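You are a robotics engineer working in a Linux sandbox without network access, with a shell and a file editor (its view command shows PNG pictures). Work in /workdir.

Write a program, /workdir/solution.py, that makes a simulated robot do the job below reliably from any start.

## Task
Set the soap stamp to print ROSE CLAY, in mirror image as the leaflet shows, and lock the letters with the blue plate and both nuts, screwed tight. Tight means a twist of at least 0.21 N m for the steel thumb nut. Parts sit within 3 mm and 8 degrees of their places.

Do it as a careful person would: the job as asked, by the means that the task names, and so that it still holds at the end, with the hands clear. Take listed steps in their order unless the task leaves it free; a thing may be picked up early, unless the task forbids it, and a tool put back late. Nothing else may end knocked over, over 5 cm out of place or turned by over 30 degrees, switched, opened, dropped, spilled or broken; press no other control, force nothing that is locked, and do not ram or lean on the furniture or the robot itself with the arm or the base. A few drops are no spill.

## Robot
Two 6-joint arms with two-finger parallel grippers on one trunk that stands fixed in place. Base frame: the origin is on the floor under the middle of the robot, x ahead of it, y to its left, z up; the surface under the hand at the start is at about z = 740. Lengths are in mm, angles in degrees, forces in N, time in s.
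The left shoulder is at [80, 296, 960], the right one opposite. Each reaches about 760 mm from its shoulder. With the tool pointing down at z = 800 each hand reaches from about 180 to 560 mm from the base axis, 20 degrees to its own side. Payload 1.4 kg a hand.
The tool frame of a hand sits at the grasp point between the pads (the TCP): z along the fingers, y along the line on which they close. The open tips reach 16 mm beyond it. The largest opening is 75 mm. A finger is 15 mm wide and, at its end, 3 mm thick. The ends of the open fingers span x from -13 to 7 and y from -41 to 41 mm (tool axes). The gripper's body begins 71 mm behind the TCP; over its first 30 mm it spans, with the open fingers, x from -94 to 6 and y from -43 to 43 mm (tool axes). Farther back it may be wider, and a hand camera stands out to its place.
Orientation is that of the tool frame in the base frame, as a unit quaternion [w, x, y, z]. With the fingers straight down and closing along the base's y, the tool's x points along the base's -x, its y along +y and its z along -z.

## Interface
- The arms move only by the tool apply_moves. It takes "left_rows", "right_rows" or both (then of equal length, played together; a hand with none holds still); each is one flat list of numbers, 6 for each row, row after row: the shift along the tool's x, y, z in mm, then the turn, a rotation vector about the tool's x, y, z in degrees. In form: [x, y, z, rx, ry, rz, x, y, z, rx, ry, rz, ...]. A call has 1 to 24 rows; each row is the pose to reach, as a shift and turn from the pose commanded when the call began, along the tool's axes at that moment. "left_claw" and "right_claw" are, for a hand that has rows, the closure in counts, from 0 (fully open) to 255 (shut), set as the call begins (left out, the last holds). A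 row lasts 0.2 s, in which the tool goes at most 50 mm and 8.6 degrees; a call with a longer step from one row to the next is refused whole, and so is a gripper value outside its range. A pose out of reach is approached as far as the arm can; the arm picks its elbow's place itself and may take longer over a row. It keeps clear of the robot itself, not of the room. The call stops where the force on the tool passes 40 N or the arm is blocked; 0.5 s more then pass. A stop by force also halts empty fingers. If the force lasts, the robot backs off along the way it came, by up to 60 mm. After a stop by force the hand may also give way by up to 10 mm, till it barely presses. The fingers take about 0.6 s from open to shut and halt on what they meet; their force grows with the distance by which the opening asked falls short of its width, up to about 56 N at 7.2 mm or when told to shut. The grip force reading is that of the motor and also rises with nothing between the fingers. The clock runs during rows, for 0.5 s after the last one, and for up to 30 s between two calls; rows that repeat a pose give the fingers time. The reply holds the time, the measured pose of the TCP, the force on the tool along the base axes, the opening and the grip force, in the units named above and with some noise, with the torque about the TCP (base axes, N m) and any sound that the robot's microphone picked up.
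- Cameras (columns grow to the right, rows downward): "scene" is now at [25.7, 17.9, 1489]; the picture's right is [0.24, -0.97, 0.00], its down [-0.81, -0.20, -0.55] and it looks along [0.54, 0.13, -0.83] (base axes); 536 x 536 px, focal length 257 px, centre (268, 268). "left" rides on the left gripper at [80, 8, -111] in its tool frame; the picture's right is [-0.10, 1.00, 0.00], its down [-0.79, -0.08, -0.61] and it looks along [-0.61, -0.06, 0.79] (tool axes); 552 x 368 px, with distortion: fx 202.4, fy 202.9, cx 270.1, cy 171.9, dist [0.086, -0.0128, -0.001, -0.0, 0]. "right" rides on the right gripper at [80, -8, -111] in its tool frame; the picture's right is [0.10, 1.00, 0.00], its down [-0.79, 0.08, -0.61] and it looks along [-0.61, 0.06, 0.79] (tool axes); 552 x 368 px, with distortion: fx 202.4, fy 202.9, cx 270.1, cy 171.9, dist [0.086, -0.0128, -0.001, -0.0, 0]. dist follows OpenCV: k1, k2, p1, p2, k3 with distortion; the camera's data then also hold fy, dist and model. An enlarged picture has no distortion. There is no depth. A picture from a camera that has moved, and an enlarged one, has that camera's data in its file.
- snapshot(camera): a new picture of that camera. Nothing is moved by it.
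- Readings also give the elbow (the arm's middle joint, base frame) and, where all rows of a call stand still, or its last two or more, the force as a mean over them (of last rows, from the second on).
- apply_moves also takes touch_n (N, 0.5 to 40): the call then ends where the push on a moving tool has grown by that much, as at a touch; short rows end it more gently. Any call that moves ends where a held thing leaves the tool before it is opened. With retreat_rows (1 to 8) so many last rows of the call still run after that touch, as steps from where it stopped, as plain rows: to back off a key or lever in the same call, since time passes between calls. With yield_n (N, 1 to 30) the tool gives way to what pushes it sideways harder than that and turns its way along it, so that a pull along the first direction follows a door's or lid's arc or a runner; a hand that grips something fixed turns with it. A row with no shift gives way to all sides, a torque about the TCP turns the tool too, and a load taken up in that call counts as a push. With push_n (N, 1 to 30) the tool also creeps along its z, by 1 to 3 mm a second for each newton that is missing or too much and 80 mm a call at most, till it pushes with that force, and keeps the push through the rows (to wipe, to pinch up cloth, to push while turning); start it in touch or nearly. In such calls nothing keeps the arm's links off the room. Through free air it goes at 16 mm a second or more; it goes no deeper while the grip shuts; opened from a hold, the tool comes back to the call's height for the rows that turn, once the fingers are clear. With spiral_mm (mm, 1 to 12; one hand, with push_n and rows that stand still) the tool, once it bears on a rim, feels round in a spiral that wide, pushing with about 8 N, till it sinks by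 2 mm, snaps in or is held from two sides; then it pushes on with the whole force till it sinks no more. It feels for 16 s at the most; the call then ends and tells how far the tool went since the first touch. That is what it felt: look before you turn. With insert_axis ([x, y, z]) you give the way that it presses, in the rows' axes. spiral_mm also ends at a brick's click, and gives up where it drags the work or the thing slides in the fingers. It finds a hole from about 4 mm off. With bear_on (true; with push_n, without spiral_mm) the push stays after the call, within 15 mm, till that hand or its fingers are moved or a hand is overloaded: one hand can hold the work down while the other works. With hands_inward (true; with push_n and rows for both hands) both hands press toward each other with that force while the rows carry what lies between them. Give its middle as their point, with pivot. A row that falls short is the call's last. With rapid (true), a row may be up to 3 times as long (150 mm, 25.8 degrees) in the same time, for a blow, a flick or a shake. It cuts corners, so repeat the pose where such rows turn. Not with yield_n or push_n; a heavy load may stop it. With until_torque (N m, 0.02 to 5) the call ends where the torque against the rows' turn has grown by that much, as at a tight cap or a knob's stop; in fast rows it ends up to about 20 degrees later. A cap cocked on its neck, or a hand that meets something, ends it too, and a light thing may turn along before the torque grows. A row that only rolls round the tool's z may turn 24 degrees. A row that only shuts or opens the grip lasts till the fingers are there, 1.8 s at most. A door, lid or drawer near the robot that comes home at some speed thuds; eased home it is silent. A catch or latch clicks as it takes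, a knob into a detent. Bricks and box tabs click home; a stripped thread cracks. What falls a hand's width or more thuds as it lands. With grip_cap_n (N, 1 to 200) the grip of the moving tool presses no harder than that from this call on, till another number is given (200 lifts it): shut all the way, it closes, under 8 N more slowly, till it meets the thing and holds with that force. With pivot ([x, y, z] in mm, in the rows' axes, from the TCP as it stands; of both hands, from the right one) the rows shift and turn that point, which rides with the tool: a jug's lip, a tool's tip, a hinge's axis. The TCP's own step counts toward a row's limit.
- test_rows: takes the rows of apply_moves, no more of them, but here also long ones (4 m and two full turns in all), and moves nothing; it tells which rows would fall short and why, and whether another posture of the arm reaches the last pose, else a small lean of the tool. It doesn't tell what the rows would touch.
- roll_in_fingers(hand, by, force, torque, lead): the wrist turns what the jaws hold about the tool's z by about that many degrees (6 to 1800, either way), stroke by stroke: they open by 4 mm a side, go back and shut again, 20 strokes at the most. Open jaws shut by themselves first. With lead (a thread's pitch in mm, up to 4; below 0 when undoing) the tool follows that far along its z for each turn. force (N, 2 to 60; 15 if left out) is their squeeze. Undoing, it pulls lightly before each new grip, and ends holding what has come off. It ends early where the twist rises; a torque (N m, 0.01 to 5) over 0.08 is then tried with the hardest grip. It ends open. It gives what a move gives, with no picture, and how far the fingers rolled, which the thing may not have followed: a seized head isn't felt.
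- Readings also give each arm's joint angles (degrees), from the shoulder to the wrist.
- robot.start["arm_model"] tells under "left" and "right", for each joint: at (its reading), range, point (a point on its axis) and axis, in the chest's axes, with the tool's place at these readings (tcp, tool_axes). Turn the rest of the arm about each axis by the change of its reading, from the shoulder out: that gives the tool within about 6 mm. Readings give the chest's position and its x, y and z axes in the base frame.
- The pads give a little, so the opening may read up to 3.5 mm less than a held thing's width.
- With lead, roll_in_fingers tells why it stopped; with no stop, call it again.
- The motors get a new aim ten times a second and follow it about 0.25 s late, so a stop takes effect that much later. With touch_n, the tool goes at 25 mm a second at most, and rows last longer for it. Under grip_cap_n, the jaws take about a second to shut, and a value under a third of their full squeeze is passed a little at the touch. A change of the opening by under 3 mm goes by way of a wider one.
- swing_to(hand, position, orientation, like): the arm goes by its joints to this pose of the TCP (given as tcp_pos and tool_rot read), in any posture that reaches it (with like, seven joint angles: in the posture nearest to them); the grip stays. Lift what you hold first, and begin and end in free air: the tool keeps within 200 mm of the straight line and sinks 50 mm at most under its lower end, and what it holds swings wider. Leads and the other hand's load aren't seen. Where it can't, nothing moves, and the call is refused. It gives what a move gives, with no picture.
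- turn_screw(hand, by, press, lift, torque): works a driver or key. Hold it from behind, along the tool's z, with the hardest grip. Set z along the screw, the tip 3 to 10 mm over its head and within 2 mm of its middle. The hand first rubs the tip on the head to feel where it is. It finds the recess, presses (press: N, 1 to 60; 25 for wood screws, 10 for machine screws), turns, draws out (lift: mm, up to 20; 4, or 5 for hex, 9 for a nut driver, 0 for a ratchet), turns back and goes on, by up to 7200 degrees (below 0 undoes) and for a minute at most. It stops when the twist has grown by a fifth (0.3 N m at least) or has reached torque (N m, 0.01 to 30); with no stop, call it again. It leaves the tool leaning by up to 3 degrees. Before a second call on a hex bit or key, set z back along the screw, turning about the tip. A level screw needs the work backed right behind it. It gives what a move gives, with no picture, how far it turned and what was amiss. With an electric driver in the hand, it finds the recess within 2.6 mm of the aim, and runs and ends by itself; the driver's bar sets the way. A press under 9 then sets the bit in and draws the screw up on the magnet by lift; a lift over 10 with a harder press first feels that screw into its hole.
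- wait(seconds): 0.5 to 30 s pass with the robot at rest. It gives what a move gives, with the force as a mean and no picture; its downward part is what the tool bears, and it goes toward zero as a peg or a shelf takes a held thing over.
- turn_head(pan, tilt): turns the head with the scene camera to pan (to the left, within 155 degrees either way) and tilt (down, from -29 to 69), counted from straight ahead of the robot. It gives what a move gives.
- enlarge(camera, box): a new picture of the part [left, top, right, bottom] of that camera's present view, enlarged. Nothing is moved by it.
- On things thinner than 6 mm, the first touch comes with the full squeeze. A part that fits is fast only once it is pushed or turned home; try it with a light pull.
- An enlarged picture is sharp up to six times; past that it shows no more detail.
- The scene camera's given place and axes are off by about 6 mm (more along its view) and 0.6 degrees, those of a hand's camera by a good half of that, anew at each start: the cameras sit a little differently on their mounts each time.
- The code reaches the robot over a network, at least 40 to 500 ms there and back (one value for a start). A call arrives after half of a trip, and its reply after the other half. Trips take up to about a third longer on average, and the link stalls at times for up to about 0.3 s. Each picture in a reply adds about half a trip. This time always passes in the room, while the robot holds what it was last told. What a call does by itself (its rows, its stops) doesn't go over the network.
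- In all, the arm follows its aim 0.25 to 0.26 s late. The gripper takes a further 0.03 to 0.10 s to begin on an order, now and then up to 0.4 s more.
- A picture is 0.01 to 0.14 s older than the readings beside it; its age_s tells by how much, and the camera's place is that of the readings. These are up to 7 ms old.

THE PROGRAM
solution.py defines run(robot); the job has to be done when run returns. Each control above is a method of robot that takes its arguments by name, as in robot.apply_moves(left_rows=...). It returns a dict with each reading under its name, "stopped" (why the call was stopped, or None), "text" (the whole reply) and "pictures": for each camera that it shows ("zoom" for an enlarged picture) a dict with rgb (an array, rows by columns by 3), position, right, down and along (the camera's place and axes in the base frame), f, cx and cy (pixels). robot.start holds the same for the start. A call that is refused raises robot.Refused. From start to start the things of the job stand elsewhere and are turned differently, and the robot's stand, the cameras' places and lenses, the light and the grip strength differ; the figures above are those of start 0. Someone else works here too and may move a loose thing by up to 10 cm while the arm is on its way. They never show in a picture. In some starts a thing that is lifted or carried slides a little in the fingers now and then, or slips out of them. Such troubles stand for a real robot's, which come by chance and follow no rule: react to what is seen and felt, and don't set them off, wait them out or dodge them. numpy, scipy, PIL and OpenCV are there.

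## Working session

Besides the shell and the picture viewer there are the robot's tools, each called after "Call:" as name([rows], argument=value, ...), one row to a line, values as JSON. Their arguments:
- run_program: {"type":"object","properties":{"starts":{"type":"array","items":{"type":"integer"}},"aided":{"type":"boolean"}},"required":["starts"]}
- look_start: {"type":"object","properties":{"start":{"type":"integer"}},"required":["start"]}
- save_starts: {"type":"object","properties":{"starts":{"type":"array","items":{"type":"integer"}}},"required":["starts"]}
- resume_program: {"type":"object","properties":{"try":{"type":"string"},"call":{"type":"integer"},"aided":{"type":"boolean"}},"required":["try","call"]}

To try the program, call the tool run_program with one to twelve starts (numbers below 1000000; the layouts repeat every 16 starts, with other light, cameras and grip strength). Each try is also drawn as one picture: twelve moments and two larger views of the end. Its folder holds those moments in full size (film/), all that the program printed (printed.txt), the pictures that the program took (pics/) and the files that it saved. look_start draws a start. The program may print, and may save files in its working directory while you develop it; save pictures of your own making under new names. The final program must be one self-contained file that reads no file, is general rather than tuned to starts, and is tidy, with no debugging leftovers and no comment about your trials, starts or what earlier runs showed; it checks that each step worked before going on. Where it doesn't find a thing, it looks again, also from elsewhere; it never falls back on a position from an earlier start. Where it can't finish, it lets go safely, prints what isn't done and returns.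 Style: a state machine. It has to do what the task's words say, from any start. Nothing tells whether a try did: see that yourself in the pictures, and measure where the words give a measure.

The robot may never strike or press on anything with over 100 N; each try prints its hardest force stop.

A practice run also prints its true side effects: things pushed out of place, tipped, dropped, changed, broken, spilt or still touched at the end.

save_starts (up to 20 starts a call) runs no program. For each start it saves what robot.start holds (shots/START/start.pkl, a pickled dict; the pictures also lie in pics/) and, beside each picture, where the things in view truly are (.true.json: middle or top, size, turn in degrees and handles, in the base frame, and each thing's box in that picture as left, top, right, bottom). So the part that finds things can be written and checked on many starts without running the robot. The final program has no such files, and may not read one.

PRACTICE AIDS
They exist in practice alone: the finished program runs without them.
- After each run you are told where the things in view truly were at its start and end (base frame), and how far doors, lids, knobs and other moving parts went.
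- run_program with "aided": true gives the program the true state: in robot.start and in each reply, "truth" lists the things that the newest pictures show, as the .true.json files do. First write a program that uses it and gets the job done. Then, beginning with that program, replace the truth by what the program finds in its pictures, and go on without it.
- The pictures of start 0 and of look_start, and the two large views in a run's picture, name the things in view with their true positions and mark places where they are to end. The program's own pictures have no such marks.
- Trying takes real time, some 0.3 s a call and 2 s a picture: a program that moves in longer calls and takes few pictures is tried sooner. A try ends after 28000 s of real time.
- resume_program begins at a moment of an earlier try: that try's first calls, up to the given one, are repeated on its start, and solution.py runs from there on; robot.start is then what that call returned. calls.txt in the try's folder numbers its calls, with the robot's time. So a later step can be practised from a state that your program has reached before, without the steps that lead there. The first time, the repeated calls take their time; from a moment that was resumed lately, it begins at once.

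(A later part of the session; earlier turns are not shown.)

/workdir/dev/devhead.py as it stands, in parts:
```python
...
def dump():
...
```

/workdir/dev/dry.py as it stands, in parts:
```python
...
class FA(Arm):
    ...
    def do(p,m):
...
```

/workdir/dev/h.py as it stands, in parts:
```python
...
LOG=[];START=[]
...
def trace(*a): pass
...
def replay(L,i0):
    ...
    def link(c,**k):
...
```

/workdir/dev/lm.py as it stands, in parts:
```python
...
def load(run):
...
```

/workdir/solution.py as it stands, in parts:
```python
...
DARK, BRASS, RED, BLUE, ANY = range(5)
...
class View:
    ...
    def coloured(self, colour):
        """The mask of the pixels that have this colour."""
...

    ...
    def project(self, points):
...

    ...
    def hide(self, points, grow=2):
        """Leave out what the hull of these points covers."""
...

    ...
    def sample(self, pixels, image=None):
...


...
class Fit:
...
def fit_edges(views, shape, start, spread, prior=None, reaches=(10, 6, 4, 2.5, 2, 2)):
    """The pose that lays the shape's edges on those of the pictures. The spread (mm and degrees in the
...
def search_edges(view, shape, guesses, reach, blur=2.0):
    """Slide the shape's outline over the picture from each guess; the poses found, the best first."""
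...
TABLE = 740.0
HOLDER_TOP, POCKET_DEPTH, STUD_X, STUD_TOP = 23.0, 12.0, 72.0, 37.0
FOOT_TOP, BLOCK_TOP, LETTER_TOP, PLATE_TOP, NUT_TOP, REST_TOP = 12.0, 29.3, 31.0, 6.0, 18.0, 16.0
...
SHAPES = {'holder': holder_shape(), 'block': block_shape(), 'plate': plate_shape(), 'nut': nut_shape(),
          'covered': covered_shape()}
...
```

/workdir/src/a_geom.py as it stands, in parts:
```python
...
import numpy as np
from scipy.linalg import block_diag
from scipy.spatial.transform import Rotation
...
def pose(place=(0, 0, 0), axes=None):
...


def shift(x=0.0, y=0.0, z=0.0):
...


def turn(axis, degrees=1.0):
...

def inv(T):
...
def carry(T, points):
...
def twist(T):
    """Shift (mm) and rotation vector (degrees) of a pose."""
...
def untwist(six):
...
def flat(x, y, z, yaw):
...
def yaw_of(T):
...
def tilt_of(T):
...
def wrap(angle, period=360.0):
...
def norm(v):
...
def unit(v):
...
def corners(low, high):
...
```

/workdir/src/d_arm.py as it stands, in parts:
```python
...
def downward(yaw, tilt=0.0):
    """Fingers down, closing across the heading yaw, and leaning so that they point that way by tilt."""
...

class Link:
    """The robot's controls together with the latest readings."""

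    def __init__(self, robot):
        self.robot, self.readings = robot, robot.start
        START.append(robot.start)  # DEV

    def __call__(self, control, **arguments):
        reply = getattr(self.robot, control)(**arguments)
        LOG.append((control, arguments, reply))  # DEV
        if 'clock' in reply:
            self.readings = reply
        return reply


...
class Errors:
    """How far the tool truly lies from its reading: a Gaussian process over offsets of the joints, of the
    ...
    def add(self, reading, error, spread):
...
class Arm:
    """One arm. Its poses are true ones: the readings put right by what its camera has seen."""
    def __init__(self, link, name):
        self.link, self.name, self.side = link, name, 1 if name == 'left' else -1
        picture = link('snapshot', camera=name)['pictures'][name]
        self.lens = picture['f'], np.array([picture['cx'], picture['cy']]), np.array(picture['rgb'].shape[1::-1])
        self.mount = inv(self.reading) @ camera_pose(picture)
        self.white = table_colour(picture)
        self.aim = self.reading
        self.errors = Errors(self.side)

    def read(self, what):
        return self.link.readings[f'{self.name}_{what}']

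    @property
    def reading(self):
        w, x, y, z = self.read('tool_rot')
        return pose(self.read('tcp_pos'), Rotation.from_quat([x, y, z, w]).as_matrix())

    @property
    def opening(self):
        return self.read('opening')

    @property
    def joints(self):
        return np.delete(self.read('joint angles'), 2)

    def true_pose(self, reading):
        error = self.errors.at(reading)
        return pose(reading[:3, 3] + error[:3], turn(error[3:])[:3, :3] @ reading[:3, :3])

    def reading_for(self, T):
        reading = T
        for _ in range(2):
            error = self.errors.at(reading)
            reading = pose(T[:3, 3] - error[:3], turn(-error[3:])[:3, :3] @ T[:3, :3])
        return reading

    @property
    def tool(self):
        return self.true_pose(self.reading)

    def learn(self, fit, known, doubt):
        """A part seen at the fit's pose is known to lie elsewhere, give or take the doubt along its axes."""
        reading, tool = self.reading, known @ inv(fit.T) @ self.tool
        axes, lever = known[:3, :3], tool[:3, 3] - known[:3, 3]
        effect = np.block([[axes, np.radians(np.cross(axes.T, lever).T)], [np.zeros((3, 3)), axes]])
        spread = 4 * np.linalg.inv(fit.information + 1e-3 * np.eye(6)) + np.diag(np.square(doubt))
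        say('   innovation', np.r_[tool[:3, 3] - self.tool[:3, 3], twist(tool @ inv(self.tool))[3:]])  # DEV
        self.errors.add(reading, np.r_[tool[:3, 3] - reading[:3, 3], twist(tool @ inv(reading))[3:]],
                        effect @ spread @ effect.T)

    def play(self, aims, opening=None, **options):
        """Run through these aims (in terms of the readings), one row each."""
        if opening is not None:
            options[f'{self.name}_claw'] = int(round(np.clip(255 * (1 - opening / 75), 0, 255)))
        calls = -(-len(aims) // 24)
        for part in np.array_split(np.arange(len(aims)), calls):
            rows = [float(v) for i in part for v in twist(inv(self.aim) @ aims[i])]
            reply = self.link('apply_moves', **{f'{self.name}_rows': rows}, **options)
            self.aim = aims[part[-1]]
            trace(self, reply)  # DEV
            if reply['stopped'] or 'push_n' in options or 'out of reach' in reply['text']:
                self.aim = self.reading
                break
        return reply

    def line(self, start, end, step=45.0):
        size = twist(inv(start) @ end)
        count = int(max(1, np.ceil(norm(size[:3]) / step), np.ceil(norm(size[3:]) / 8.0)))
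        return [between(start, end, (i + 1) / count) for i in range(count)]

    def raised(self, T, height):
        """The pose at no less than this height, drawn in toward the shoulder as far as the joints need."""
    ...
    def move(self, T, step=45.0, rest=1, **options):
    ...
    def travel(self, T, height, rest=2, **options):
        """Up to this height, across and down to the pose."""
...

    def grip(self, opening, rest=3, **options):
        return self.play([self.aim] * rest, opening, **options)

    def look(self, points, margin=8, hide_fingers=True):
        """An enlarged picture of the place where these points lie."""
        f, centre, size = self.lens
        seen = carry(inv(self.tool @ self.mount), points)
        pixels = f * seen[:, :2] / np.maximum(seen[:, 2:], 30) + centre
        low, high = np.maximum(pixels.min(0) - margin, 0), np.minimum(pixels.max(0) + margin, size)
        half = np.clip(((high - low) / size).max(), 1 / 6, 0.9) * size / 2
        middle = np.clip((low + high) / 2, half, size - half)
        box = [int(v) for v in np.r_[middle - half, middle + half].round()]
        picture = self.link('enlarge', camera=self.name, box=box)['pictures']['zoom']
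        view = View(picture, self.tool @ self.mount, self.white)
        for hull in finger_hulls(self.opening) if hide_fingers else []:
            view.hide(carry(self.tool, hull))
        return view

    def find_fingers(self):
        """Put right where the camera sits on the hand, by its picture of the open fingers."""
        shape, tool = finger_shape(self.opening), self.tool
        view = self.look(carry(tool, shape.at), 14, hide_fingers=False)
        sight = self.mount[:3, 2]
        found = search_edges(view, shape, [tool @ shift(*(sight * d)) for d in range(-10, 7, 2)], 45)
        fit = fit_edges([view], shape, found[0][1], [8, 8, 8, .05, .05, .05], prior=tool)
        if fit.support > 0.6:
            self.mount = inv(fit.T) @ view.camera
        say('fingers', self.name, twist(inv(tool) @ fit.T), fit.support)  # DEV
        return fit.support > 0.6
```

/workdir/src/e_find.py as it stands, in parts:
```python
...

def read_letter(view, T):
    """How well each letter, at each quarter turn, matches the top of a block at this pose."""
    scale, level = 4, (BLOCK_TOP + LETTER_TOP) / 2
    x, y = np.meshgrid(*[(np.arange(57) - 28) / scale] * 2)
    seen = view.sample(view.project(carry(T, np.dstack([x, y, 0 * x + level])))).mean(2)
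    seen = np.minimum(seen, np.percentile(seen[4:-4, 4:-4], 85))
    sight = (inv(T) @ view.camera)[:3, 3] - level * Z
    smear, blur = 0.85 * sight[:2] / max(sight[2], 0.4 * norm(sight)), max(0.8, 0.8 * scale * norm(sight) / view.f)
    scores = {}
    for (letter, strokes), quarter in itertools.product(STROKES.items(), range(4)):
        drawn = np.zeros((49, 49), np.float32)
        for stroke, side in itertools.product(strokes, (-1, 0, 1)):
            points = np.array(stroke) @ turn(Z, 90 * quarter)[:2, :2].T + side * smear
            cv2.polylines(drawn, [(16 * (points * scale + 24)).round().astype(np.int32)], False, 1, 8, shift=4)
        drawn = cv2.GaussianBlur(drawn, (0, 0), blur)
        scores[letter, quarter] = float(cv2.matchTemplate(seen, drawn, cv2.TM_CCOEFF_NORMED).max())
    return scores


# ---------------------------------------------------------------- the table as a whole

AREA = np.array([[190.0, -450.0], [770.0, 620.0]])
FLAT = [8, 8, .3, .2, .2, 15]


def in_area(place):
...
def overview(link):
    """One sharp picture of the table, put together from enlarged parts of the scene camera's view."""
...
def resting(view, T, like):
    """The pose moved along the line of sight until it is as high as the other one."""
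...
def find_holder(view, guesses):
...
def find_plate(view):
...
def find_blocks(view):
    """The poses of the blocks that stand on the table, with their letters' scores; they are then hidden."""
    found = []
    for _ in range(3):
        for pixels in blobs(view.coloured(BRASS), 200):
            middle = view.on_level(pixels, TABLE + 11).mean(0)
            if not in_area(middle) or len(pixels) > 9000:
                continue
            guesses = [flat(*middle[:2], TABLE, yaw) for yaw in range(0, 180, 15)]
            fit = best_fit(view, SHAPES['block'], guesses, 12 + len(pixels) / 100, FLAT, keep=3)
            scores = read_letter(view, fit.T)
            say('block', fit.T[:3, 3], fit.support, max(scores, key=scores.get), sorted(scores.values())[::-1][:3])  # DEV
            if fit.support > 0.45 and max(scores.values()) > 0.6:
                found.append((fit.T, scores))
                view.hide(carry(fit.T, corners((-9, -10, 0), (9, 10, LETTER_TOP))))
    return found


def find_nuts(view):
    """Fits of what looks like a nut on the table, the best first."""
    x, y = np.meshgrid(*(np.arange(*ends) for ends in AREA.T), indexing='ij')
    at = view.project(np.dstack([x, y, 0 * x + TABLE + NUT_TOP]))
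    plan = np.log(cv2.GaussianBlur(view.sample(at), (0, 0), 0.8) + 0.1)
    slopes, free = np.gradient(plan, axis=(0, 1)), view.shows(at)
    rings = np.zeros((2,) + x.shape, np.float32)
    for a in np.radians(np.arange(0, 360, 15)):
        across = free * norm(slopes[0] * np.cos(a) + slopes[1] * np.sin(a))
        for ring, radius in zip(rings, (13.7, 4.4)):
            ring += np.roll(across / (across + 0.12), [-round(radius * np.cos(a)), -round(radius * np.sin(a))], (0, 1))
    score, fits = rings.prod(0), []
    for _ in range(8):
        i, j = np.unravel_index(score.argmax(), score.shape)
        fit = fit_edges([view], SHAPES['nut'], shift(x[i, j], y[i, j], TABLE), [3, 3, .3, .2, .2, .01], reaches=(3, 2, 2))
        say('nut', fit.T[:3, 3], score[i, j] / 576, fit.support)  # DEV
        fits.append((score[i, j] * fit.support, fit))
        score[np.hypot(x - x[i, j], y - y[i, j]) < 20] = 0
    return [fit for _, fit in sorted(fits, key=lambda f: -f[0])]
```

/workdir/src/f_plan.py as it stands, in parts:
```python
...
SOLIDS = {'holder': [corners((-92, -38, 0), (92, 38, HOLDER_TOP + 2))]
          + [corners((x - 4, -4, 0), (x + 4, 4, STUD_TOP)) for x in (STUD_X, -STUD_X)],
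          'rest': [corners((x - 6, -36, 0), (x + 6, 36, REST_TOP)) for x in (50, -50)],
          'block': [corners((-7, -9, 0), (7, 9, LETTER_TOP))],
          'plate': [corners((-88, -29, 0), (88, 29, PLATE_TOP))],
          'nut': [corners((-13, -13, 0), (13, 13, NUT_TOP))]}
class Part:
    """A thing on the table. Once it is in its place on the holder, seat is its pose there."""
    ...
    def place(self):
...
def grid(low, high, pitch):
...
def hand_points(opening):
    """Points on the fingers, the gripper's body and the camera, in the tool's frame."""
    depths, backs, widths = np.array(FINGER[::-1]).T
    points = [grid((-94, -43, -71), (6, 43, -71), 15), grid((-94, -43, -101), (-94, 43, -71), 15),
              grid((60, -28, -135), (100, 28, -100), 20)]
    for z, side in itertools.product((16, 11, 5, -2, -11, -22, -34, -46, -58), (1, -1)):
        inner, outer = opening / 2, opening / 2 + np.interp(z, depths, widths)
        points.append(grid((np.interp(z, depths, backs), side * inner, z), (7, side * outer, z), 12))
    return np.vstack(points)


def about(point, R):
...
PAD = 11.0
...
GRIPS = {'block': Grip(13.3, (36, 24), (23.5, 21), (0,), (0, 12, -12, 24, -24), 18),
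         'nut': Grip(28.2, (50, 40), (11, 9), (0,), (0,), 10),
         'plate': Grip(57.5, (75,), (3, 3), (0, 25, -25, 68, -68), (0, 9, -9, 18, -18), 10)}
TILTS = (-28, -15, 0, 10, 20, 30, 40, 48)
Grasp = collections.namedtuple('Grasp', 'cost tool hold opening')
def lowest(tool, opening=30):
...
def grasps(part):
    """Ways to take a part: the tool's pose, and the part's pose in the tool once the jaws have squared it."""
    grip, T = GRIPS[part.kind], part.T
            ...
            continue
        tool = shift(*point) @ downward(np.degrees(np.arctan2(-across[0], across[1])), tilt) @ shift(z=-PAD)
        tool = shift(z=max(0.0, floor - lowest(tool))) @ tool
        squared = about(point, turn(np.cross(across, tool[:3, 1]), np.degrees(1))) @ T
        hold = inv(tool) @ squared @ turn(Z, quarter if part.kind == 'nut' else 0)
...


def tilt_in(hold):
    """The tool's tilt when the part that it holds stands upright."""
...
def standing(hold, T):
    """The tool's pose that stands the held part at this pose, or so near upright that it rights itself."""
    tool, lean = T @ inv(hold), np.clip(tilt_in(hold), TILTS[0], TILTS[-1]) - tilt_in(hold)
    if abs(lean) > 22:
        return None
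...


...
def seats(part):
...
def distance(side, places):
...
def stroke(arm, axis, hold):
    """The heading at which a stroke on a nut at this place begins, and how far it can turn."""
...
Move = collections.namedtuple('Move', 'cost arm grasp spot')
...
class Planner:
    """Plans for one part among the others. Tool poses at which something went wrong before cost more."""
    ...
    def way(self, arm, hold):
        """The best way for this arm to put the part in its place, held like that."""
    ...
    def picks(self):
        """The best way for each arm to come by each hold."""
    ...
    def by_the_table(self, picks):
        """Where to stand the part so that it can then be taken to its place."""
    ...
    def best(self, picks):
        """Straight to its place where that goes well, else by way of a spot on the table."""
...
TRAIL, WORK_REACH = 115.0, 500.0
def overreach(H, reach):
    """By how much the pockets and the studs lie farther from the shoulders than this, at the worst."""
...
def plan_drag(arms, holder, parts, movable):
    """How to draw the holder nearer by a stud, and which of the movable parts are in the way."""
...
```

```bash
cd /workdir; python3 - <<'E'
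p='/workdir/src/f_plan.py'; s=open(p).read()
s=s.replace("""    points = [grid((-94, -43, -71), (6, 43, -71), 15), grid((-94, -43, -101), (-94, 43, -71), 15),
              grid((60, -28, -135), (100, 28, -100), 20)]""","""    points = [grid((-105, -43, -71), (6, 43, -71), 15), grid((-105, -43, -101), (-105, 43, -71), 15),
              grid((68, -32, -123), (92, 32, -99), 13)]""")
s=s.replace("TILTS = (-28, -15, 0, 10, 20, 30, 40, 48)","TILTS = (-32, -15, 0, 10, 20, 30, 40, 48, 56)")
s=s.replace("""        tool = shift(z=max(0.0, floor - lowest(tool))) @ tool
""","""        raised = max(0.0, floor - lowest(tool))
        if raised > 7:
            continue
        tool = shift(z=raised) @ tool
""")
s=s.replace("np.clip(tilt_in(hold), TILTS[0], TILTS[-1]) - tilt_in(hold)\n    if abs(lean) > 22:","np.clip(tilt_in(hold), -32, 52) - tilt_in(hold)\n    if abs(lean) > 20:")
open(p,'w').write(s)

p='/workdir/src/d_arm.py'; s=open(p).read()
s=s.replace('''class Link:''','''class Trouble(Exception):
    """A step did not go as it should."""


class Link:''')
s=s.replace("""        self.errors = Errors(self.side)

""","""        self.errors = Errors(self.side)
        self.parked_at, self.fingers_found = None, False

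""")
a=s.index("    def play("); b=s.index("    def line(")
s=s[:a]+'''    def play(self, aims, opening=None, **options):
        """Run through these aims (in terms of the readings), one row each."""
        if opening is not None:
            options[f'{self.name}_claw'] = int(round(np.clip(255 * (1 - opening / 75), 0, 255)))
        self.parked_at = None
        for part in np.array_split(np.arange(len(aims)), -(-len(aims) // 24)):
            rows = [float(v) for i in part for v in twist(inv(self.aim) @ aims[i])]
            reply = self.link('apply_moves', **{f'{self.name}_rows': rows}, **options)
            self.aim = aims[part[-1]]
            trace(self, reply)  # DEV
            if 'out of reach' in reply['text']: say('REACH', reply['text'][reply['text'].index('out of reach'):][:300])  # DEV
            if reply['stopped'] or ('out of reach' in reply['text'] and f'row {len(part)}' in reply['text']):
                self.aim = self.reading
            if reply['stopped']:
                if 'until_torque' in options and 'torque' in reply['stopped']:
                    break
                raise Trouble(reply['stopped'])
        return reply

'''+s[b:]
a=s.index("    def grip("); b=s.index("    def look(")
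s=s[:a]+'''    @property
    def lag(self):
        """How far the aim lies beyond where the tool has come to rest."""
        return (self.aim[:3, 3] - self.reading[:3, 3]).clip(-6, 6)

    def descend(self, T, tolerance=2.2):
        """Across and straight down to the pose, making up for the lag; how far off the tool ends."""
        end = self.reading_for(T)
        for attempt in range(3):
            goal = shift(*self.lag) @ end
            above = self.raised(goal, self.aim[2, 3])
            aims = self.line(self.aim, above) + [above] if attempt == 0 else [self.aim]
            self.play(aims + self.line(aims[-1], goal, 12) + [goal])
            if norm(self.reading[:3, 3] - end[:3, 3]) < tolerance:
                break
        return norm(self.reading[:3, 3] - end[:3, 3])

    def rise(self, height, opening=None, **options):
        """Set the jaws, if told to, and then go straight up to this height."""
        low, high = self.raised(self.aim, min(height, self.aim[2, 3] + 20)), self.raised(self.aim, height)
        wait = [self.aim] * (0 if opening is None else 3)
        return self.play(wait + self.line(self.aim, low, 10) + self.line(low, high) + [high], opening, **options)

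    def slacken(self):
        """Stop pushing sideways."""
        goal = pose(np.r_[self.reading[:2, 3], self.aim[2, 3]], self.aim[:3, :3])
        if norm(goal[:3, 3] - self.aim[:3, 3]) > 4:
            self.play(self.line(self.aim, goal) + [goal])

'''+s[b:]
s=s.replace("""        if fit.support > 0.6:
            self.mount = inv(fit.T) @ view.camera
        say('fingers', self.name, twist(inv(tool) @ fit.T), fit.support)  # DEV
        return fit.support > 0.6""","""        say('fingers', self.name, twist(inv(tool) @ fit.T), fit.support)  # DEV
        if fit.support > 0.6:
            self.mount, self.fingers_found = inv(fit.T) @ view.camera, True""")
open(p,'w').write(s)

p='/workdir/src/e_find.py'; s=open(p).read()
s=s.replace('''def read_letter(view, T):
    """How well each letter, at each quarter turn, matches the top of a block at this pose."""
    scale, level = 4, (BLOCK_TOP + LETTER_TOP) / 2
    x, y = np.meshgrid(*[(np.arange(57) - 28) / scale] * 2)
    seen = view.sample(view.project(carry(T, np.dstack([x, y, 0 * x + level])))).mean(2)
    seen = np.minimum(seen, np.percentile(seen[4:-4, 4:-4], 85))
''','''def read_letter(view, T, slack=1):
    """How well each letter, at each quarter turn, matches the top of a block within the slack of this pose."""
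    scale, level = 4, (BLOCK_TOP + LETTER_TOP) / 2
    x, y = np.meshgrid(*[np.arange(-(6 + slack) * scale, (6 + slack) * scale + 1) / scale] * 2)
    seen = view.sample(view.project(carry(T, np.dstack([x, y, 0 * x + level])))).mean(2)
    seen = np.minimum(seen, np.percentile(seen[np.maximum(abs(x), abs(y)) <= 6], 85))
''')
s=s.replace('''    return scores

''','''    return scores


def shows_letter(view, T, letter, slack=1):
    scores = read_letter(view, T, slack)
    say('   letter', letter, scores[letter, 0], max(scores, key=scores.get), max(scores.values()))  # DEV
    return scores[letter, 0] > max(0.62, max(scores.values()) - 0.07)

''',1)
s=s.replace("            say('block', fit.T[:3, 3], fit.support, max(scores, key=scores.get), sorted(scores.values())[::-1][:3])  # DEV\n","")
s=s.replace("        say('nut', fit.T[:3, 3], score[i, j] / 576, fit.support)  # DEV\n        fits.append((score[i, j] * fit.support, fit))","        fits += [(score[i, j] * fit.support, fit)] if fit.support > 0.82 else []")
open(p,'w').write(s)
E
cat > src/g_stock.py <<'E'


# ---------------------------------------------------------------- taking stock

WORDS, SPARE_LETTERS, NUTS = 'ROSECLAY', 'KT', ('nut 1', 'nut 2')


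def levelled(T, z):
    return flat(*T[:2, 3], z, yaw_of(T))


def cover_up(view, part, grow=3):
    for solid in part.solids:
        view.hide(solid, grow)


def name_blocks(found, letters):
    """Give each block that was found the letter that suits the whole set best."""
    table = np.array([[max(scores[letter, q] for q in range(4)) for letter in letters] for _, scores in found])
    for i, k in zip(*linear_sum_assignment(-table.reshape(len(found), len(letters)))):
        (T, scores), letter = found[i], letters[k]
        if table[i, k] > max(0.6, max(scores.values()) - 0.12):
            yield Part(letter, 'block', T @ turn(Z, 90 * max(range(4), key=lambda q: scores[letter, q])))


def seated_nut(view, H, seat):
    """The pose of the nut on this stud, if there is one."""
    fits = [fit_edges([view], SHAPES['nut'], H @ seat @ shift(z=z), [.7, .7, 4, .2, .2, .01], reaches=(4, 3, 2, 2))
            for z in (0, 4, 8)]
    fit = max(fits, key=lambda fit: fit.support)
    face = view.project(carry(fit.T, [(9 * np.cos(a), 9 * np.sin(a), NUT_TOP) for a in np.arange(0, 6.2, .4)]))
    blue = view.sample(face, view.coloured(BLUE).astype(np.float32)).mean()
    say('   stud', seat[0, 3], fit.support, blue, twist(inv(H @ seat) @ fit.T)[:3])  # DEV
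    return fit.T if fit.support > 0.6 and blue < 0.3 else None


def take_stock(view, before, held):
    """All the parts that the picture shows, by name, but for the one that is held."""
    fit = find_holder(view, [before['holder'].T] if 'holder' in before else [])
    if fit is None or fit.support < 0.5:
        return {}
    view.camera = shift(z=TABLE - fit.T[2, 3]) @ view.camera
    H = levelled(fit.T, TABLE)
    parts = [Part('holder', 'holder', H)]

    for letter in WORDS:
        block = Part(letter, 'block', H)
        block.seat = seats(block)[0]
        block.T = H @ block.seat
        if letter != held and shows_letter(view, block.T, letter, slack=2):
            parts.append(block)

    fit = find_plate(view) if held != 'plate' else None
    if fit is not None and fit.support > 0.5:
        plate, off = Part('plate', 'plate', fit.T), inv(H) @ fit.T
        say('   plate', fit.support, twist(off))  # DEV
        if norm(off[:2, 3]) < 4 and abs(wrap(yaw_of(off), 180)) < 3 and off[2, 3] < HOLDER_TOP + 7:
            plate.seat = seats(plate)[0]
            plate.T = H @ plate.seat
        elif tilt_of(fit.T) < 3 and fit.T[2, 3] < TABLE + REST_TOP + 8 and norm(off[:2, 3]) > 50:
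            on_rest = fit.T[2, 3] > TABLE + REST_TOP / 2
            plate.T = levelled(resting(view, fit.T, shift(z=TABLE + REST_TOP * on_rest)), TABLE + REST_TOP * on_rest)
            if on_rest:
                before = {**before, 'rest': Part('rest', 'rest', shift(z=-REST_TOP) @ plate.T)}
        parts.append(plate)
    parts += [before['rest']] if 'rest' in before else []

    nuts = [name for name in NUTS if name != held]
    for seat in seats(Part('nut', 'nut', H)) if any(p.kind == 'plate' and p.seat is not None for p in parts) else []:
        T = seated_nut(view, H, seat)
        if T is not None and nuts:
            parts.append(Part(nuts.pop(0), 'nut', T, seat))

    for part in parts:
        cover_up(view, part)
    letters = [letter for letter in WORDS + SPARE_LETTERS if letter != held and all(p.name != letter for p in parts)]
    parts += name_blocks(find_blocks(view), letters)
    parts += [Part(name, 'nut', levelled(fit.T, TABLE)) for name, fit in zip(nuts, find_nuts(view))] if nuts else []
    return {part.name: part for part in parts}
E
sed -i 's/^from scipy.linalg import block_diag/from scipy.linalg import block_diag\nfrom scipy.optimize import linear_sum_assignment/' src/a_geom.py
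cat > src/h_job.py <<'E'


# ---------------------------------------------------------------- the job

TRAVEL_HEIGHT, LOOK_HEIGHT = 852.0, 790.0
PARKING = ((250, 480, 960), (150, 560, 960), (330, 560, 1020))
TIGHT_TORQUE, NUT_GRIP, NUT_OPENING, MOST_TROUBLES = 0.3, 30, 42, 24


class Job:
    """The state machine. Each state is a method that checks its own outcome and returns the next state;
    a Trouble leads to recover, and from there to a new survey of the table."""

    def __init__(self, robot):
        self.link = Link(robot)
        self.arms = [Arm(self.link, name) for name in ('left', 'right')]
        self.parts, self.tight, self.setbacks = {}, set(), []
        self.arm = self.part = self.move = self.way = self.drag_plan = self.hold = None
        self.troubles = self.vain_surveys = 0
        self.surveyed = False
        self.attempts = collections.Counter()

    def run(self):
        state = self.survey
        while state:
            say('STATE', state.__name__, self.part and self.part.name)  # DEV
            try:
                state = state()
            except (Trouble, self.link.robot.Refused) as trouble:
                print(f'{state.__name__}: {trouble}')
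                self.troubles += 1
                state = None if state == self.give_up else self.recover if self.troubles < MOST_TROUBLES else self.give_up

    # ------------------------------------------------------------ what is known

    @property
    def H(self):
        return self.parts['holder'].T

    def undone(self):
        """The names of the parts that are not yet in their places, in the order of the job."""
        def done(part):
            return part is not None and part.seat is not None and (part.kind != 'nut' or part.seat[0, 3] in self.tight)
        return [name for name in (*WORDS, 'plate', *NUTS) if not done(self.parts.get(name))]

    def planner(self, holder=None, keep_free=()):
        return Planner(self.arms, self.part, list(self.parts.values()), self.H if holder is None else holder,
                       self.setbacks, keep_free)

    def seat(self, seat):
        self.part.seat, self.part.T, self.hold = seat, self.H @ seat, None

    # ------------------------------------------------------------ looking

    def locate(self, part, reach, shape=None, points=None):
        """A picture from the hand and the part's fit in it, looked for within this reach of its known place."""
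        arm, shape = self.arm, SHAPES[shape or part.kind]
        sight = part.place - (arm.tool @ arm.mount)[:3, 3]
        view = arm.look(part.corners if points is None else carry(part.T, points), 3 + reach * arm.lens[0] / norm(sight))
        if self.hold is not None:
            cover_up(view, Part('held', self.part.kind, arm.tool @ self.hold))
        pixels = reach * view.f / norm(sight)
        guesses = [shift(*(unit(sight) * reach * deep)) @ part.T @ turn(Z, reach * turned * (part.kind != 'nut'))
                   for deep in (0, -.5, .5) for turned in (0, -.2, .2)]
        found = search_edges(view, shape, guesses, pixels, max(1.5, pixels / 25))
        if not found:
            return view, Fit(part.T, 0.0, 0, np.zeros((6, 6)))
        for other in self.parts.values():
            on_it = part.kind == 'holder' and other.seat is not None
            before_it = norm(other.place - view.camera[:3, 3]) < norm(sight) and other.corners[:, 2].max() > part.place[2] + 3
            if other is not part and other.kind != 'plate' * on_it and (on_it or before_it) \
                    and not (other is self.part and self.hold is not None):
                cover_up(view, Part('other', other.kind, found[0][1] @ inv(part.T) @ other.T))
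        spread = [reach] * 3 + [4, 4, .01 if part.kind == 'nut' else 4]
        return view, fit_edges([view], shape, found[0][1], spread, prior=part.T)

    def sight(self, part, reaches=(15, 40), shape=None, points=None):
        """Look at a part from where the hand is, and put right its pose and the arm's errors."""
        arm = self.arm
        for reach in reaches:
            view, fit = self.locate(part, reach, shape, points)
            say('sight', part.name, reach, fit.support, fit.count, twist(inv(part.T) @ fit.T))  # DEV
            steep = unit(view.camera[:3, 3] - carry(fit.T, 30 * Z)) @ fit.T[:3, 2] > 0.55
            readable = part.kind == 'block' and part.upright and steep
            if fit.support > 0.5 and fit.count > 20 and (not readable or shows_letter(view, fit.T, part.name)):
                break
        else:
            raise Trouble(f'{part.name} is not where it was')
        if tilt_of(part.T) < 0.01:
            moved = norm(fit.T[:2, 3] - part.T[:2, 3]) - 8 if arm.errors.seen else 0.0
            across, height = max(moved, 2.0 if part.kind == 'holder' else 3.0), 5.0 if part.kind == 'plate' else 0.5
            arm.learn(fit, part.T, [across, across, height, .3, .3, 99 if part.kind == 'nut' else across / 2])
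            start, view.camera = arm.tool @ arm.mount @ inv(view.camera) @ fit.T, arm.tool @ arm.mount
            fit = fit_edges([view], SHAPES[shape or part.kind], start, [2, 2, height / 2, .1, .1, .01 if part.kind == 'nut' else 2],
                            prior=levelled(start, part.place[2]), reaches=(4, 2.5, 2))
            fit.T = levelled(fit.T, fit.T[2, 3] if part.kind == 'plate' else part.place[2])
            say('   refit', fit.support, twist(inv(part.T) @ fit.T), 'errors', arm.errors.at(arm.reading), true_note(self, part, fit.T))  # DEV
        part.T = fit.T
        for other in self.parts.values():
            if other.seat is not None:
                other.T = self.H @ other.seat
        return view

    def sight_holder(self, reaches=(8, 30)):
        covered = 'plate' in self.parts and self.parts['plate'].seat is not None
        return self.sight(self.parts['holder'], reaches, 'covered' if covered else 'holder',
                          None if covered else corners((-70, -38, HOLDER_TOP), (70, 38, HOLDER_TOP)))

    def holding(self):
        return abs(self.arm.opening - GRIPS[self.part.kind].width) < (5.5 if self.part.kind == 'block' else 3)

    def check_hold(self):
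        """Make sure that the part is still in the jaws, and see how it sits there now."""
        arm, shape = self.arm, SHAPES[self.part.kind]
        if not self.holding():
            raise Trouble(f'{self.part.name} is not in the jaws')
        T, across = arm.tool @ self.hold, np.abs(self.hold[1, :3])
        view = arm.look(Part('held', self.part.kind, T).corners, 12)
        pad, axis = carry(arm.tool, PAD * Z), arm.tool[:3, 1]
        guesses = [about(pad, turn(axis, a)) @ T for a in (0, -6, 6, -14, 14)]
        found = search_edges(view, shape, guesses, 9 * view.f / norm(pad - view.camera[:3, 3]), 2.0)
        spread = np.r_[4 - 3.3 * across, 1 + 7 * across] * np.r_[np.ones(5), .01 if self.part.kind == 'nut' else 1]
        fits = [fit_edges([view], shape, start, spread, prior=T) for start in [T] + [f[1] for f in found[:2]]]
        fit = max(fits, key=lambda fit: fit.support + 0.03 * (fit is fits[0]))
        say('held', self.part.name, fit.support, fit.count, twist(inv(T) @ fit.T), 'open', arm.opening)  # DEV
        if fit.support > 0.35:
            self.hold = inv(arm.tool) @ fit.T

    # ------------------------------------------------------------ the arms

    def park(self, arm, station=0):
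        if arm.parked_at != station:
            x, y, z = PARKING[station]
            empty = arm is not self.arm or self.hold is None
            arm.travel(shift(x, y * arm.side, z) @ downward(0), TRAVEL_HEIGHT + 30, rest=1, opening=75 if empty else None)
            arm.parked_at = station
            if empty and not arm.fingers_found:
                arm.find_fingers()

    def use(self, arm):
        """Clear the way for this arm; the first time, let it take its bearings from a large part."""
        for other in self.arms:
            if other is not arm and other.parked_at is None:
                self.park(other)
        self.arm, self.surveyed = arm, False
        if not arm.errors.seen:
            marks = [part for part in self.parts.values()
                     if part.kind == 'holder' or (part.kind == 'plate' and part.seat is None)]
            mark = min(marks, key=lambda part: distance(arm.side, part.place) - 60 * (part.kind == 'holder'))
            out = (mark.place - (60, 300 * arm.side, 0)) * (1, 1, 0)
            above = mark.place - unit(out) * max(15.0, norm(out) - 520)
            arm.travel(shift(*above[:2], 865) @ downward(np.degrees(np.arctan2(out[1], out[0])), 20), TRAVEL_HEIGHT + 20)
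            self.sight_holder((45,)) if mark.kind == 'holder' else self.sight(mark, (45,))

    def release(self, opening, height):
        self.arm.slacken()
        self.arm.rise(height, opening)
        self.hold = None

    # ------------------------------------------------------------ states

    def survey(self):
        for arm in self.arms:
            self.park(arm, self.vain_surveys % len(PARKING))
        view, held = overview(self.link), None if self.hold is None else self.part.name
        for arm in self.arms:
            view.hide(carry(arm.tool, corners((-105, -45, -170), (100, 45, 45))))
        found = take_stock(view, self.parts, held)
        say('SURVEY', stock_note(self, found))  # DEV
        if held:
            found[held] = self.part
        missing = [name for name in ('holder', *WORDS, 'plate', *NUTS) if name not in found]
        self.vain_surveys = self.vain_surveys + 1 if missing else 0
        if 'holder' in found:
            self.parts, self.surveyed = found, True
        if missing:
            print('not seen:', ', '.join(missing))
        if not missing or (self.vain_surveys > len(PARKING) and 'holder' in found and self.undone()[0] in found):
            return self.decide
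        return self.survey if self.vain_surveys <= len(PARKING) else self.give_up

    def decide(self):
        """Choose the next step, and the arm and the grasp for it."""
        undone = self.undone()
        if not undone:
            return None if self.surveyed else self.survey
        if self.hold is not None:
            return self.choose_move([Move(0.0, self.arm, Grasp(0.0, None, self.hold, self.move.grasp.opening), None)])
        if undone[0] not in self.parts or (undone[0] == 'plate' and not self.attempts['plate'] and not self.surveyed):
            return self.survey
        if overreach(self.H, WORK_REACH) > 0:
            return self.choose_drag([self.parts[name] for name in undone if name in self.parts])
        self.part = self.parts[undone[0]]
        if self.part.kind == 'block' and 'plate' not in undone:
            raise Trouble('the plate is on, but a letter is not in its pocket')
        if self.part.seat is not None:
            return self.tighten
        return self.choose_move(self.planner().picks())

    def choose_drag(self, movable):
        drag = self.drag_plan = plan_drag(self.arms, self.parts['holder'], list(self.parts.values()), movable)
        if drag is None:
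            raise Trouble('the holder is out of reach and cannot be drawn nearer')
        if not drag.blockers:
            return self.drag
        self.part = drag.blockers[0]
        planner = self.planner(drag.poses[-1], [carry(T, SOLIDS['holder'][0]) for T in drag.poses])
        return self.start_move(planner.by_the_table(planner.picks()))

    def choose_move(self, picks):
        planner = self.planner()
        its_turn = self.part.name == self.undone()[0] and overreach(self.H, WORK_REACH) <= 0
        return self.start_move(planner.best(picks) if its_turn else planner.by_the_table(picks))

    def start_move(self, move):
        self.attempts[self.part.name] += 1
        if move.arm is None or self.attempts[self.part.name] > 20:
            raise Trouble(f'no way found to move {self.part.name}')
        say('MOVE', self.part.name, move.arm.name, move.cost, 'tilt', tilt_in(move.grasp.hold), None if move.spot is None else twist(move.spot))  # DEV
        self.move = move
        return self.pick if self.hold is None else self.deliver

    def pick(self):
        part, (_, arm, grasp, _), before = self.part, self.move, self.part.T
        self.use(arm)
        if part.T is not before:
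            return self.decide
        hover = shift(z=max(LOOK_HEIGHT, part.corners[:, 2].max() + 15) - lowest(grasp.tool)) @ grasp.tool
        arm.travel(arm.raised(grasp.tool, min(hover[2, 3], grasp.tool[2, 3] + 48)), TRAVEL_HEIGHT, opening=grasp.opening)
        self.sight(part)
        tool = part.T @ inv(before) @ grasp.tool
        if norm(twist(inv(before) @ part.T)) > 8 or norm(tool[:2, 3] - arm.tool[:2, 3]) > 14:
            return self.decide
        if arm.descend(tool) > 5:
            raise Trouble(f'the hand does not get down to {part.name}')
        hold = inv(untwist(twist(inv(tool) @ arm.tool) * (1, 0, 1, 0, 1, 0))) @ grasp.hold
        arm.rise(TRAVEL_HEIGHT, 0, grip_cap_n=200)
        self.hold = hold
        if not self.holding():
            raise Trouble(f'the jaws have missed {part.name}')
        return self.deliver

    def deliver(self):
        """Go on with the part in the jaws, to the table or to the holder."""
        if self.move.spot is not None:
            return self.set_down
        self.way = self.planner().way(self.arm, self.hold)
        if self.way.cost == np.inf:
            return self.decide
        return {'block': self.set_letter, 'plate': self.set_plate, 'nut': self.start_nut}[self.part.kind]

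    def set_down(self):
        arm, part, spot = self.arm, self.part, self.move.spot
        self.use(arm)
        arm.travel(arm.raised(standing(self.hold, spot), standing(self.hold, spot)[2, 3] + 40), TRAVEL_HEIGHT)
        self.check_hold()
        tool = standing(self.hold, spot)
        if tool is None:
            return self.decide
        if arm.descend(shift(z=max(-1.0, TABLE - 1 - lowest(tool))) @ tool, tolerance=3) > 6:
            raise Trouble(f'{part.name} does not get down to the table')
        part.T = levelled(arm.tool @ inv(tool) @ spot, TABLE)
        self.release(self.move.grasp.opening, arm.aim[2, 3] + 45)
        self.sight(part)
        return self.decide

    def hover(self, height):
        """Bring the part above its place, as the holder is now seen, and tell how it has to go from there."""
        arm = self.arm
        self.use(arm)
        arm.travel(shift(z=height) @ self.H @ self.way.poses[0] @ inv(self.hold), TRAVEL_HEIGHT + 10)
        self.check_hold()
        self.sight_holder((12, 40))
        first = self.H @ self.way.poses[0] @ inv(self.hold)
        if norm(first[:2, 3] - arm.tool[:2, 3]) > 12:
            arm.move(shift(z=height) @ first)
            self.sight_holder()
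        arm.descend(self.H @ self.way.poses[0] @ inv(self.hold), tolerance=99)
        self.sight_holder()
        lag = shift(*arm.lag * (.5, .5, 0))
        return [lag @ arm.reading_for(self.H @ P @ inv(self.hold)) for P in self.way.poses]

    def follow(self, aims):
        arm = self.arm
        arm.play([row for A, B in zip([arm.aim] + aims, aims) for row in arm.line(A, B)])

    def off_seat(self):
        """The held part's pose from its seat."""
        return inv(self.H @ self.way.seat) @ self.arm.tool @ self.hold

    def set_letter(self):
        arm, part = self.arm, self.part
        for _ in range(3):
            self.follow(self.hover(24)[1:])
            say('SUNK', twist(self.off_seat()))  # DEV
            if self.off_seat()[2, 3] < 4 and self.holding():
                break
            arm.rise(arm.aim[2, 3] + 50)
        else:
            raise Trouble(f'{part.name} does not go into its pocket')
        self.release(22, arm.aim[2, 3] + 55)
        self.seat(self.way.seat)
        if not shows_letter(self.sight_holder(), part.T, part.name, slack=2):
            raise Trouble(f'{part.name} is not seen in its pocket')
        return self.decide

    def set_plate(self):
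        arm, part = self.arm, self.part
        for _ in range(3):
            self.follow(self.hover(20)[1:])
            say('SUNK', twist(self.off_seat()))  # DEV
            if self.off_seat()[2, 3] < 4 and self.holding():
                break
            arm.rise(arm.aim[2, 3] + 55)
        else:
            raise Trouble('the plate does not go down over the letters')
        self.release(72, arm.aim[2, 3] + 60)
        self.seat(self.way.seat)
        self.sight_holder()
        return self.decide

    def start_nut(self):
        arm = self.arm
        for _ in range(3):
            self.follow(self.hover(14)[1:])
            low = arm.reading[2, 3]
            self.follow([shift(z=low + 9 - arm.aim[2, 3]) @ arm.aim] * 3)
            say('PULL', arm.reading[2, 3] - low, twist(self.off_seat()))  # DEV
            if arm.reading[2, 3] - low < 3.5 and self.off_seat()[2, 3] < 11.5:
                break
            arm.rise(arm.aim[2, 3] + 30)
        else:
            raise Trouble('the nut does not catch on its stud')
        self.follow([shift(z=low - arm.aim[2, 3]) @ arm.aim])
        self.release(NUT_OPENING, arm.aim[2, 3] + 35)
        self.seat(self.way.seat)
        return self.tighten

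    def tighten(self):
        """Turn the nut down stroke by stroke until it takes the torque."""
        part, options = self.part, []
        for arm, tilt in itertools.product(self.arms, (0, 10, 20, 30)):
            hold = inv(shift(z=14) @ downward(0, tilt) @ shift(z=-PAD))
            start, sweep = stroke(arm, part.place, hold)
            options.append((sweep - abs(tilt - 8) - 30 * (arm is not self.arm), arm, hold, start, sweep))
        _, arm, hold, start, sweep = max(options, key=lambda option: option[0])
        if sweep < 60:
            raise Trouble('the nut is out of reach')
        self.use(arm)

        def at(angle, up=0.0):
            return flat(*carry(self.H, part.seat[:3, 3] + up * Z), start - angle) @ inv(hold)

        arm.travel(at(0, 35), TRAVEL_HEIGHT, opening=NUT_OPENING)
        self.sight_holder((12, 40))
        if arm.descend(at(0), tolerance=3) > 6:
            raise Trouble('the hand does not get down round the nut')
        angles = np.linspace(0, sweep, int(np.ceil(sweep / 20)) + 1)
        for count in range(int(3000 / sweep)):
            aims = [arm.reading_for(at(a)) for a in angles]
            reply = arm.play([aims[0]] * 4 + aims[1:], 0, rapid=True, grip_cap_n=NUT_GRIP, until_torque=TIGHT_TORQUE)
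            say('STROKE', count, arm.read('wrist_torque'), twist(inv(self.H @ part.seat) @ arm.tool @ hold))  # DEV
            if abs(arm.opening - GRIPS['nut'].width) > 3:
                raise Trouble('the jaws have lost the nut')
            if reply['stopped'] and self.takes_torque():
                self.release(NUT_OPENING, arm.aim[2, 3] + 45)
                return self.check_nut
            turned = (start - yaw_of(arm.aim @ hold) + 30) % 360 - 30
            back = [aim for aim, a in zip(aims, angles) if a < turned - 2][::-1] or aims[:1]
            arm.play([arm.aim] * 2 + arm.line(arm.aim, back[0], 99)[-2:] + back[1:] + [aims[0]], NUT_OPENING, rapid=True)
        raise Trouble('the nut does not get tight')

    def takes_torque(self):
        """Twist a little further with the hardest grip, and tell whether the nut stands against it."""
        arm, axis = self.arm, self.part.place
        for _ in range(2):
            aim = about(axis, turn(Z, -4.5)) @ arm.reading
            arm.play([arm.aim] * 2 + arm.line(arm.aim, aim) + [aim] * 2, 0, grip_cap_n=200)
            say('TWIST', arm.read('wrist_torque'))  # DEV
            if arm.read('wrist_torque')[2] > 0.4:
                return True
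        return False

    def check_nut(self):
        """A tight nut has to be down on the plate."""
        view = self.sight_holder()
        view.free[:] = 1
        T = seated_nut(view, self.H, self.part.seat)
        if T is None or T[2, 3] > self.part.place[2] + 3.5:
            raise Trouble('the nut is not seen down on the plate')
        self.tight.add(self.part.seat[0, 3])
        return self.decide

    def drag(self):
        """Draw the holder nearer by one of its studs."""
        holder, (_, arm, tools, _, _) = self.parts['holder'], self.drag_plan
        before = holder.T
        self.use(arm)
        if holder.T is not before:
            return self.decide
        self.attempts['holder'] += 1
        if self.attempts['holder'] > 10:
            raise Trouble('the holder does not come nearer')
        arm.travel(arm.raised(tools[0], tools[0][2, 3] + 32), TRAVEL_HEIGHT, opening=30)
        self.sight_holder((15, 40))
        if norm(twist(inv(before) @ holder.T)) > 8:
            return self.decide
        tools = [holder.T @ inv(before) @ tool for tool in tools]
        if arm.descend(tools[0]) > 5:
            raise Trouble('the hand does not get down to the stud')
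        arm.play([arm.aim] * 3, 0, grip_cap_n=200)
        stages = [*range(3, len(tools) - 1, 4)] + [len(tools) - 1] * 3
        for stage in stages:
            goal = arm.reading_for(tools[stage])
            if not 3 < arm.opening < 11:
                raise Trouble('the jaws have lost the stud')
            if stage == stages[-1] and norm(goal[:2, 3] - arm.reading[:2, 3]) < 6:
                break
            lag = (arm.aim[:3, 3] - arm.reading[:3, 3]) * (1, 1, 0)
            aim = shift(*lag * min(1.0, 50 / (norm(lag) + 1e-6))) @ goal
            arm.play(arm.line(arm.aim, aim, 10) + [aim])
        self.release(30, TRAVEL_HEIGHT)
        return self.survey

    def recover(self):
        """Get the hand clear, keeping only what it still holds well, and look at the table anew."""
        arm = self.arm
        if arm is not None and arm.parked_at is None:
            self.setbacks.append((arm, arm.tool))
            if self.hold is not None and not self.holding():
                self.hold = None
            arm.slacken()
            arm.rise(TRAVEL_HEIGHT, min(75, arm.opening + 10) if self.hold is None else None)
        return self.survey

    def give_up(self):
        """Put down what is held, get the hands clear and tell what is left to do."""
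        print('not done:', ', '.join(self.undone()))
        if self.hold is not None:
            self.move = self.planner().by_the_table([Move(0.0, self.arm, Grasp(0.0, None, self.hold, 50), None)])
            if self.move.arm:
                self.set_down()
        for arm in self.arms:
            self.park(arm)


def run(robot):
    Job(robot).run()
E
cat > dev/devtail.py <<'E'

def truth_of(part_name,place):
    n={'holder':'stamp holder','plate':'keeper plate','rest':'plate rest'}.get(part_name) or ('steel thumb nut' if 'nut' in part_name else f'letter {part_name.lower()} block')
    for _,_,r in LOG[::-1][:12]:
        ts=[t for t in r.get('truth',[]) if t['name']==n]
        if ts: return min(ts,key=lambda t:norm(np.array(t['centre'][:2])-place[:2]))
def true_note(job,part,T):
    t=truth_of(part.name,T[:3,3])
    return '' if t is None else f"true{(T[:2,3]-t['centre'][:2]).round(0)}{wrap(yaw_of(T)-t['yaw'],180):.0f}"
def stock_note(job,found):
    return ' '.join(f"{n}{'*' if p.seat is not None else ''}({p.place[0]:.0f},{p.place[1]:.0f},{p.place[2]:.0f},{yaw_of(p.T):.0f}"+(f",t{tilt_of(p.T):.0f}" if tilt_of(p.T)>1 else '')+')' for n,p in found.items())
_run=run
def run(robot):
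    try: _run(robot)
    except Exception: traceback.print_exc(file=__import__('sys').stdout)
    finally: dump()
E
cat > dev/mk.sh <<'E'
cd /workdir; cat src/a_*.py dev/devhead.py src/[b-y]_*.py dev/devtail.py > solution.py; python3 -c "import ast;ast.parse(open('/workdir/solution.py').read())"; python3 -m pyflakes solution.py 2>/dev/null | head
E
sh dev/mk.sh
cat > /tmp/s2.py <<'E'
import sys,time; sys.path.insert(0,'dev')
from h import *
exec(open('dev/devtail.py').read().split('_run=run')[0])
say=lambda *a:None
for s in (2,5,8,11,13,14):
    L=pickle.load(open(f'runs/008_start{s}/log.pkl','rb'))
    v=overview(replay(L,4)); t0=time.time(); print(s,stock_note(None,take_stock(v,{},None)),round(time.time()-t0,1))
E
python3 /tmp/s2.py; python3 dev/dry.py 11 12 2
```

```text
   letter R 0.34 ('E', 1) 0.57
   letter O 0.09 ('E', 1) 0.55
   letter S 0.09 ('E', 1) 0.56
   letter E -0.0 ('E', 1) 0.58
   letter C 0.05 ('E', 1) 0.54
   letter L -0.27 ('E', 1) 0.54
   letter A 0.13 ('E', 1) 0.55
   letter Y 0.29 ('E', 1) 0.56
   plate 0.99 [270.8   73.13  13.18   0.32   0.58 168.19]
2 holder(530,66,740,-94) plate(583,-208,756,74) rest(583,-208,740,74) K(473,297,740,-88) A(565,341,740,101) T(604,297,740,-88) Y(734,291,740,-135) R(504,-111,740,-178) S(429,-121,740,164) C(513,221,740,13) L(411,41,740,172) E(440,-71,740,58) O(614,46,740,88) nut 1(472,-313,740,0) nut 2(625,-27,740,0) 2.6
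   letter R 0.46 ('E', 0) 0.52
   letter O 0.29 ('T', 2) 0.76
   letter S 0.33 ('T', 2) 0.75
   letter E 0.36 ('T', 2) 0.74
   letter C 0.45 ('E', 0) 0.5
   letter L -0.06 ('T', 0) 0.74
   letter A 0.41 ('T', 2) 0.75
   letter Y 0.52 ('T', 2) 0.75
   plate 0.99 [178.6  101.42  16.     0.77   0.19  92.86]
5 holder(420,-94,740,-18) plate(622,-52,756,75) rest(622,-52,740,75) K(466,351,740,-89) O(641,436,740,155) C(567,261,740,-11) T(597,351,740,-90) L(613,274,740,166) A(520,321,740,-159) R(447,110,740,-7) S(535,120,740,80) E(627,204,740,27) Y(500,77,740,-160) nut 1(377,-199,740,0) nut 2(520,179,740,0) 2.6
   letter R -0.14 ('L', 0) 0.59
   letter O 0.02 ('L', 0) 0.54
   letter S 0.05 ('E', 3) 0.54
   letter E 0.02 ('E', 3) 0.53
   letter C 0.01 ('E', 3) 0.56
   letter L 0.49 ('E', 3) 0.54
   letter A 0.29 ('E', 3) 0.54
   letter Y -0.05 ('E', 3) 0.54
   plate 0.99 [ -14.96 -155.59   12.47    0.1     0.27   23.04]
8 holder(453,-112,740,65) plate(585,-190,756,88) rest(585,-190,740,88) C(537,315,740,165) K(467,304,740,-87) S(474,128,740,54) R(697,319,740,-126) T(598,306,740,-87) Y(598,149,740,-146) L(351,43,740,45) O(440,172,740,98) A(551,133,740,121) E(608,205,740,-69) nut 1(491,-334,740,0) nut 2(565,-52,740,0) 2.7
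   letter R 0.46 ('E', 0) 0.57
   letter O 0.27 ('L', 2) 0.88
   letter S 0.34 ('L', 2) 0.87
   letter E 0.22 ('T', 0) 0.86
   letter C 0.46 ('E', 0) 0.55
   letter L -0.27 ('L', 2) 0.81
   letter A 0.4 ('L', 2) 0.79
   letter Y 0.5 ('T', 0) 0.8
   plate 0.93 [ 119.82 -303.77   14.27    0.17    0.72  108.87]
11 holder(507,88,740,-5) plate(601,-224,756,104) rest(601,-224,740,104) K(474,239,740,-89) A(495,-16,740,-135) C(686,-5,740,-60) Y(516,-64,740,56) E(476,-60,740,-169) T(604,238,740,-90) R(529,283,740,-43) S(416,-97,740,83) L(361,178,740,-42) O(683,-53,740,93) nut 1(472,-272,740,-0) nut 2(606,-46,740,0) 2.5
   letter R 0.16 ('T', 2) 0.7
   letter O 0.15 ('T', 2) 0.7
   letter S 0.36 ('T', 2) 0.75
   letter E -0.05 ('L', 2) 0.51
   letter C 0.13 ('T', 2) 0.71
   letter L -0.14 ('T', 2) 0.7
   letter A 0.46 ('T', 2) 0.74
   letter Y 0.29 ('E', 2) 0.48
   plate 0.99 [-231.72 -146.87   14.62    0.89   -0.19  -73.39]
13 holder(321,-115,740,171) plate(571,-4,756,98) rest(571,-4,740,98) K(467,330,740,-88) L(536,232,740,65) T(596,330,740,-89) Y(709,336,740,57) E(605,260,740,148) O(644,59,740,28) A(561,362,740,-144) C(492,104,740,-101) R(444,86,740,21) S(466,49,740,108) nut 1(415,31,740,0) nut 2(466,194,740,0) 3.1
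   letter R -0.12 ('L', 3) 0.54
   letter O 0.04 ('L', 3) 0.53
   letter S 0.04 ('L', 3) 0.53
   letter E 0.03 ('L', 3) 0.54
   letter C 0.03 ('E', 3) 0.55
   letter L 0.42 ('E', 3) 0.57
   letter A 0.27 ('E', 3) 0.55
   letter Y -0.07 ('E', 3) 0.56
   plate 0.9 [-233.36  -90.94   13.75    0.06    0.21   25.35]
14 holder(455,50,740,90) plate(547,-182,756,116) rest(547,-182,740,116) K(463,307,740,-86) O(622,61,740,54) E(646,110,740,52) T(593,309,740,-87) A(426,260,740,-150) R(528,180,740,87) Y(354,110,740,53) S(590,-35,740,2) C(673,52,740,6) L(487,213,740,-81) nut 1(645,-109,740,0) nut 2(365,-214,740,0) 2.4
11 3s DRAGl170/12c0.5 R:lt20(0.1) S:lt20(0.1) E:rt20>T(2.7) E:lt20(0.1) C:rt56w-12>T(4.3) C:lt20(0.1) L:lt20(0.1) A:lt30w24(3.4) Y:rt20(0.1) plate:rt30w18o-6(4.0) nut 1:rt30(2.0) nut 2:rt30(2.5)
12 4s Y:rt20>T(0.5) DRAGr240/-58c1.0 R:lt20(0.1) O:lt56>T(4.0) O:lt20(0.1) S:rt20(0.1) E:lt40>T(3.4) E:lt20(0.1) C:lt20(0.1) L:lt56>T(3.9) L:lt20(0.1) A:rt20(0.1) Y:rt20(0.1) plate:rt30w-18o6(3.8) nut 1:rt10(0.0) nut 2:rt10(0.0)
2 4s L:lt20>T(0.5) DRAGr260/-84c1.1 R:rt20(0.1) S:rt20(0.1) E:lt30w12(1.0) C:lt20>T(2.8) C:lt20(0.1) L:lt20(0.1) A:lt20(0.1) Y:lt56w12>T(4.4) Y:lt20(0.1) plate:rt0o-0(1.4) nut 1:rt40>T(3.6) nut 1:lt10(0.0) nut 2:rt10(0.5)
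```

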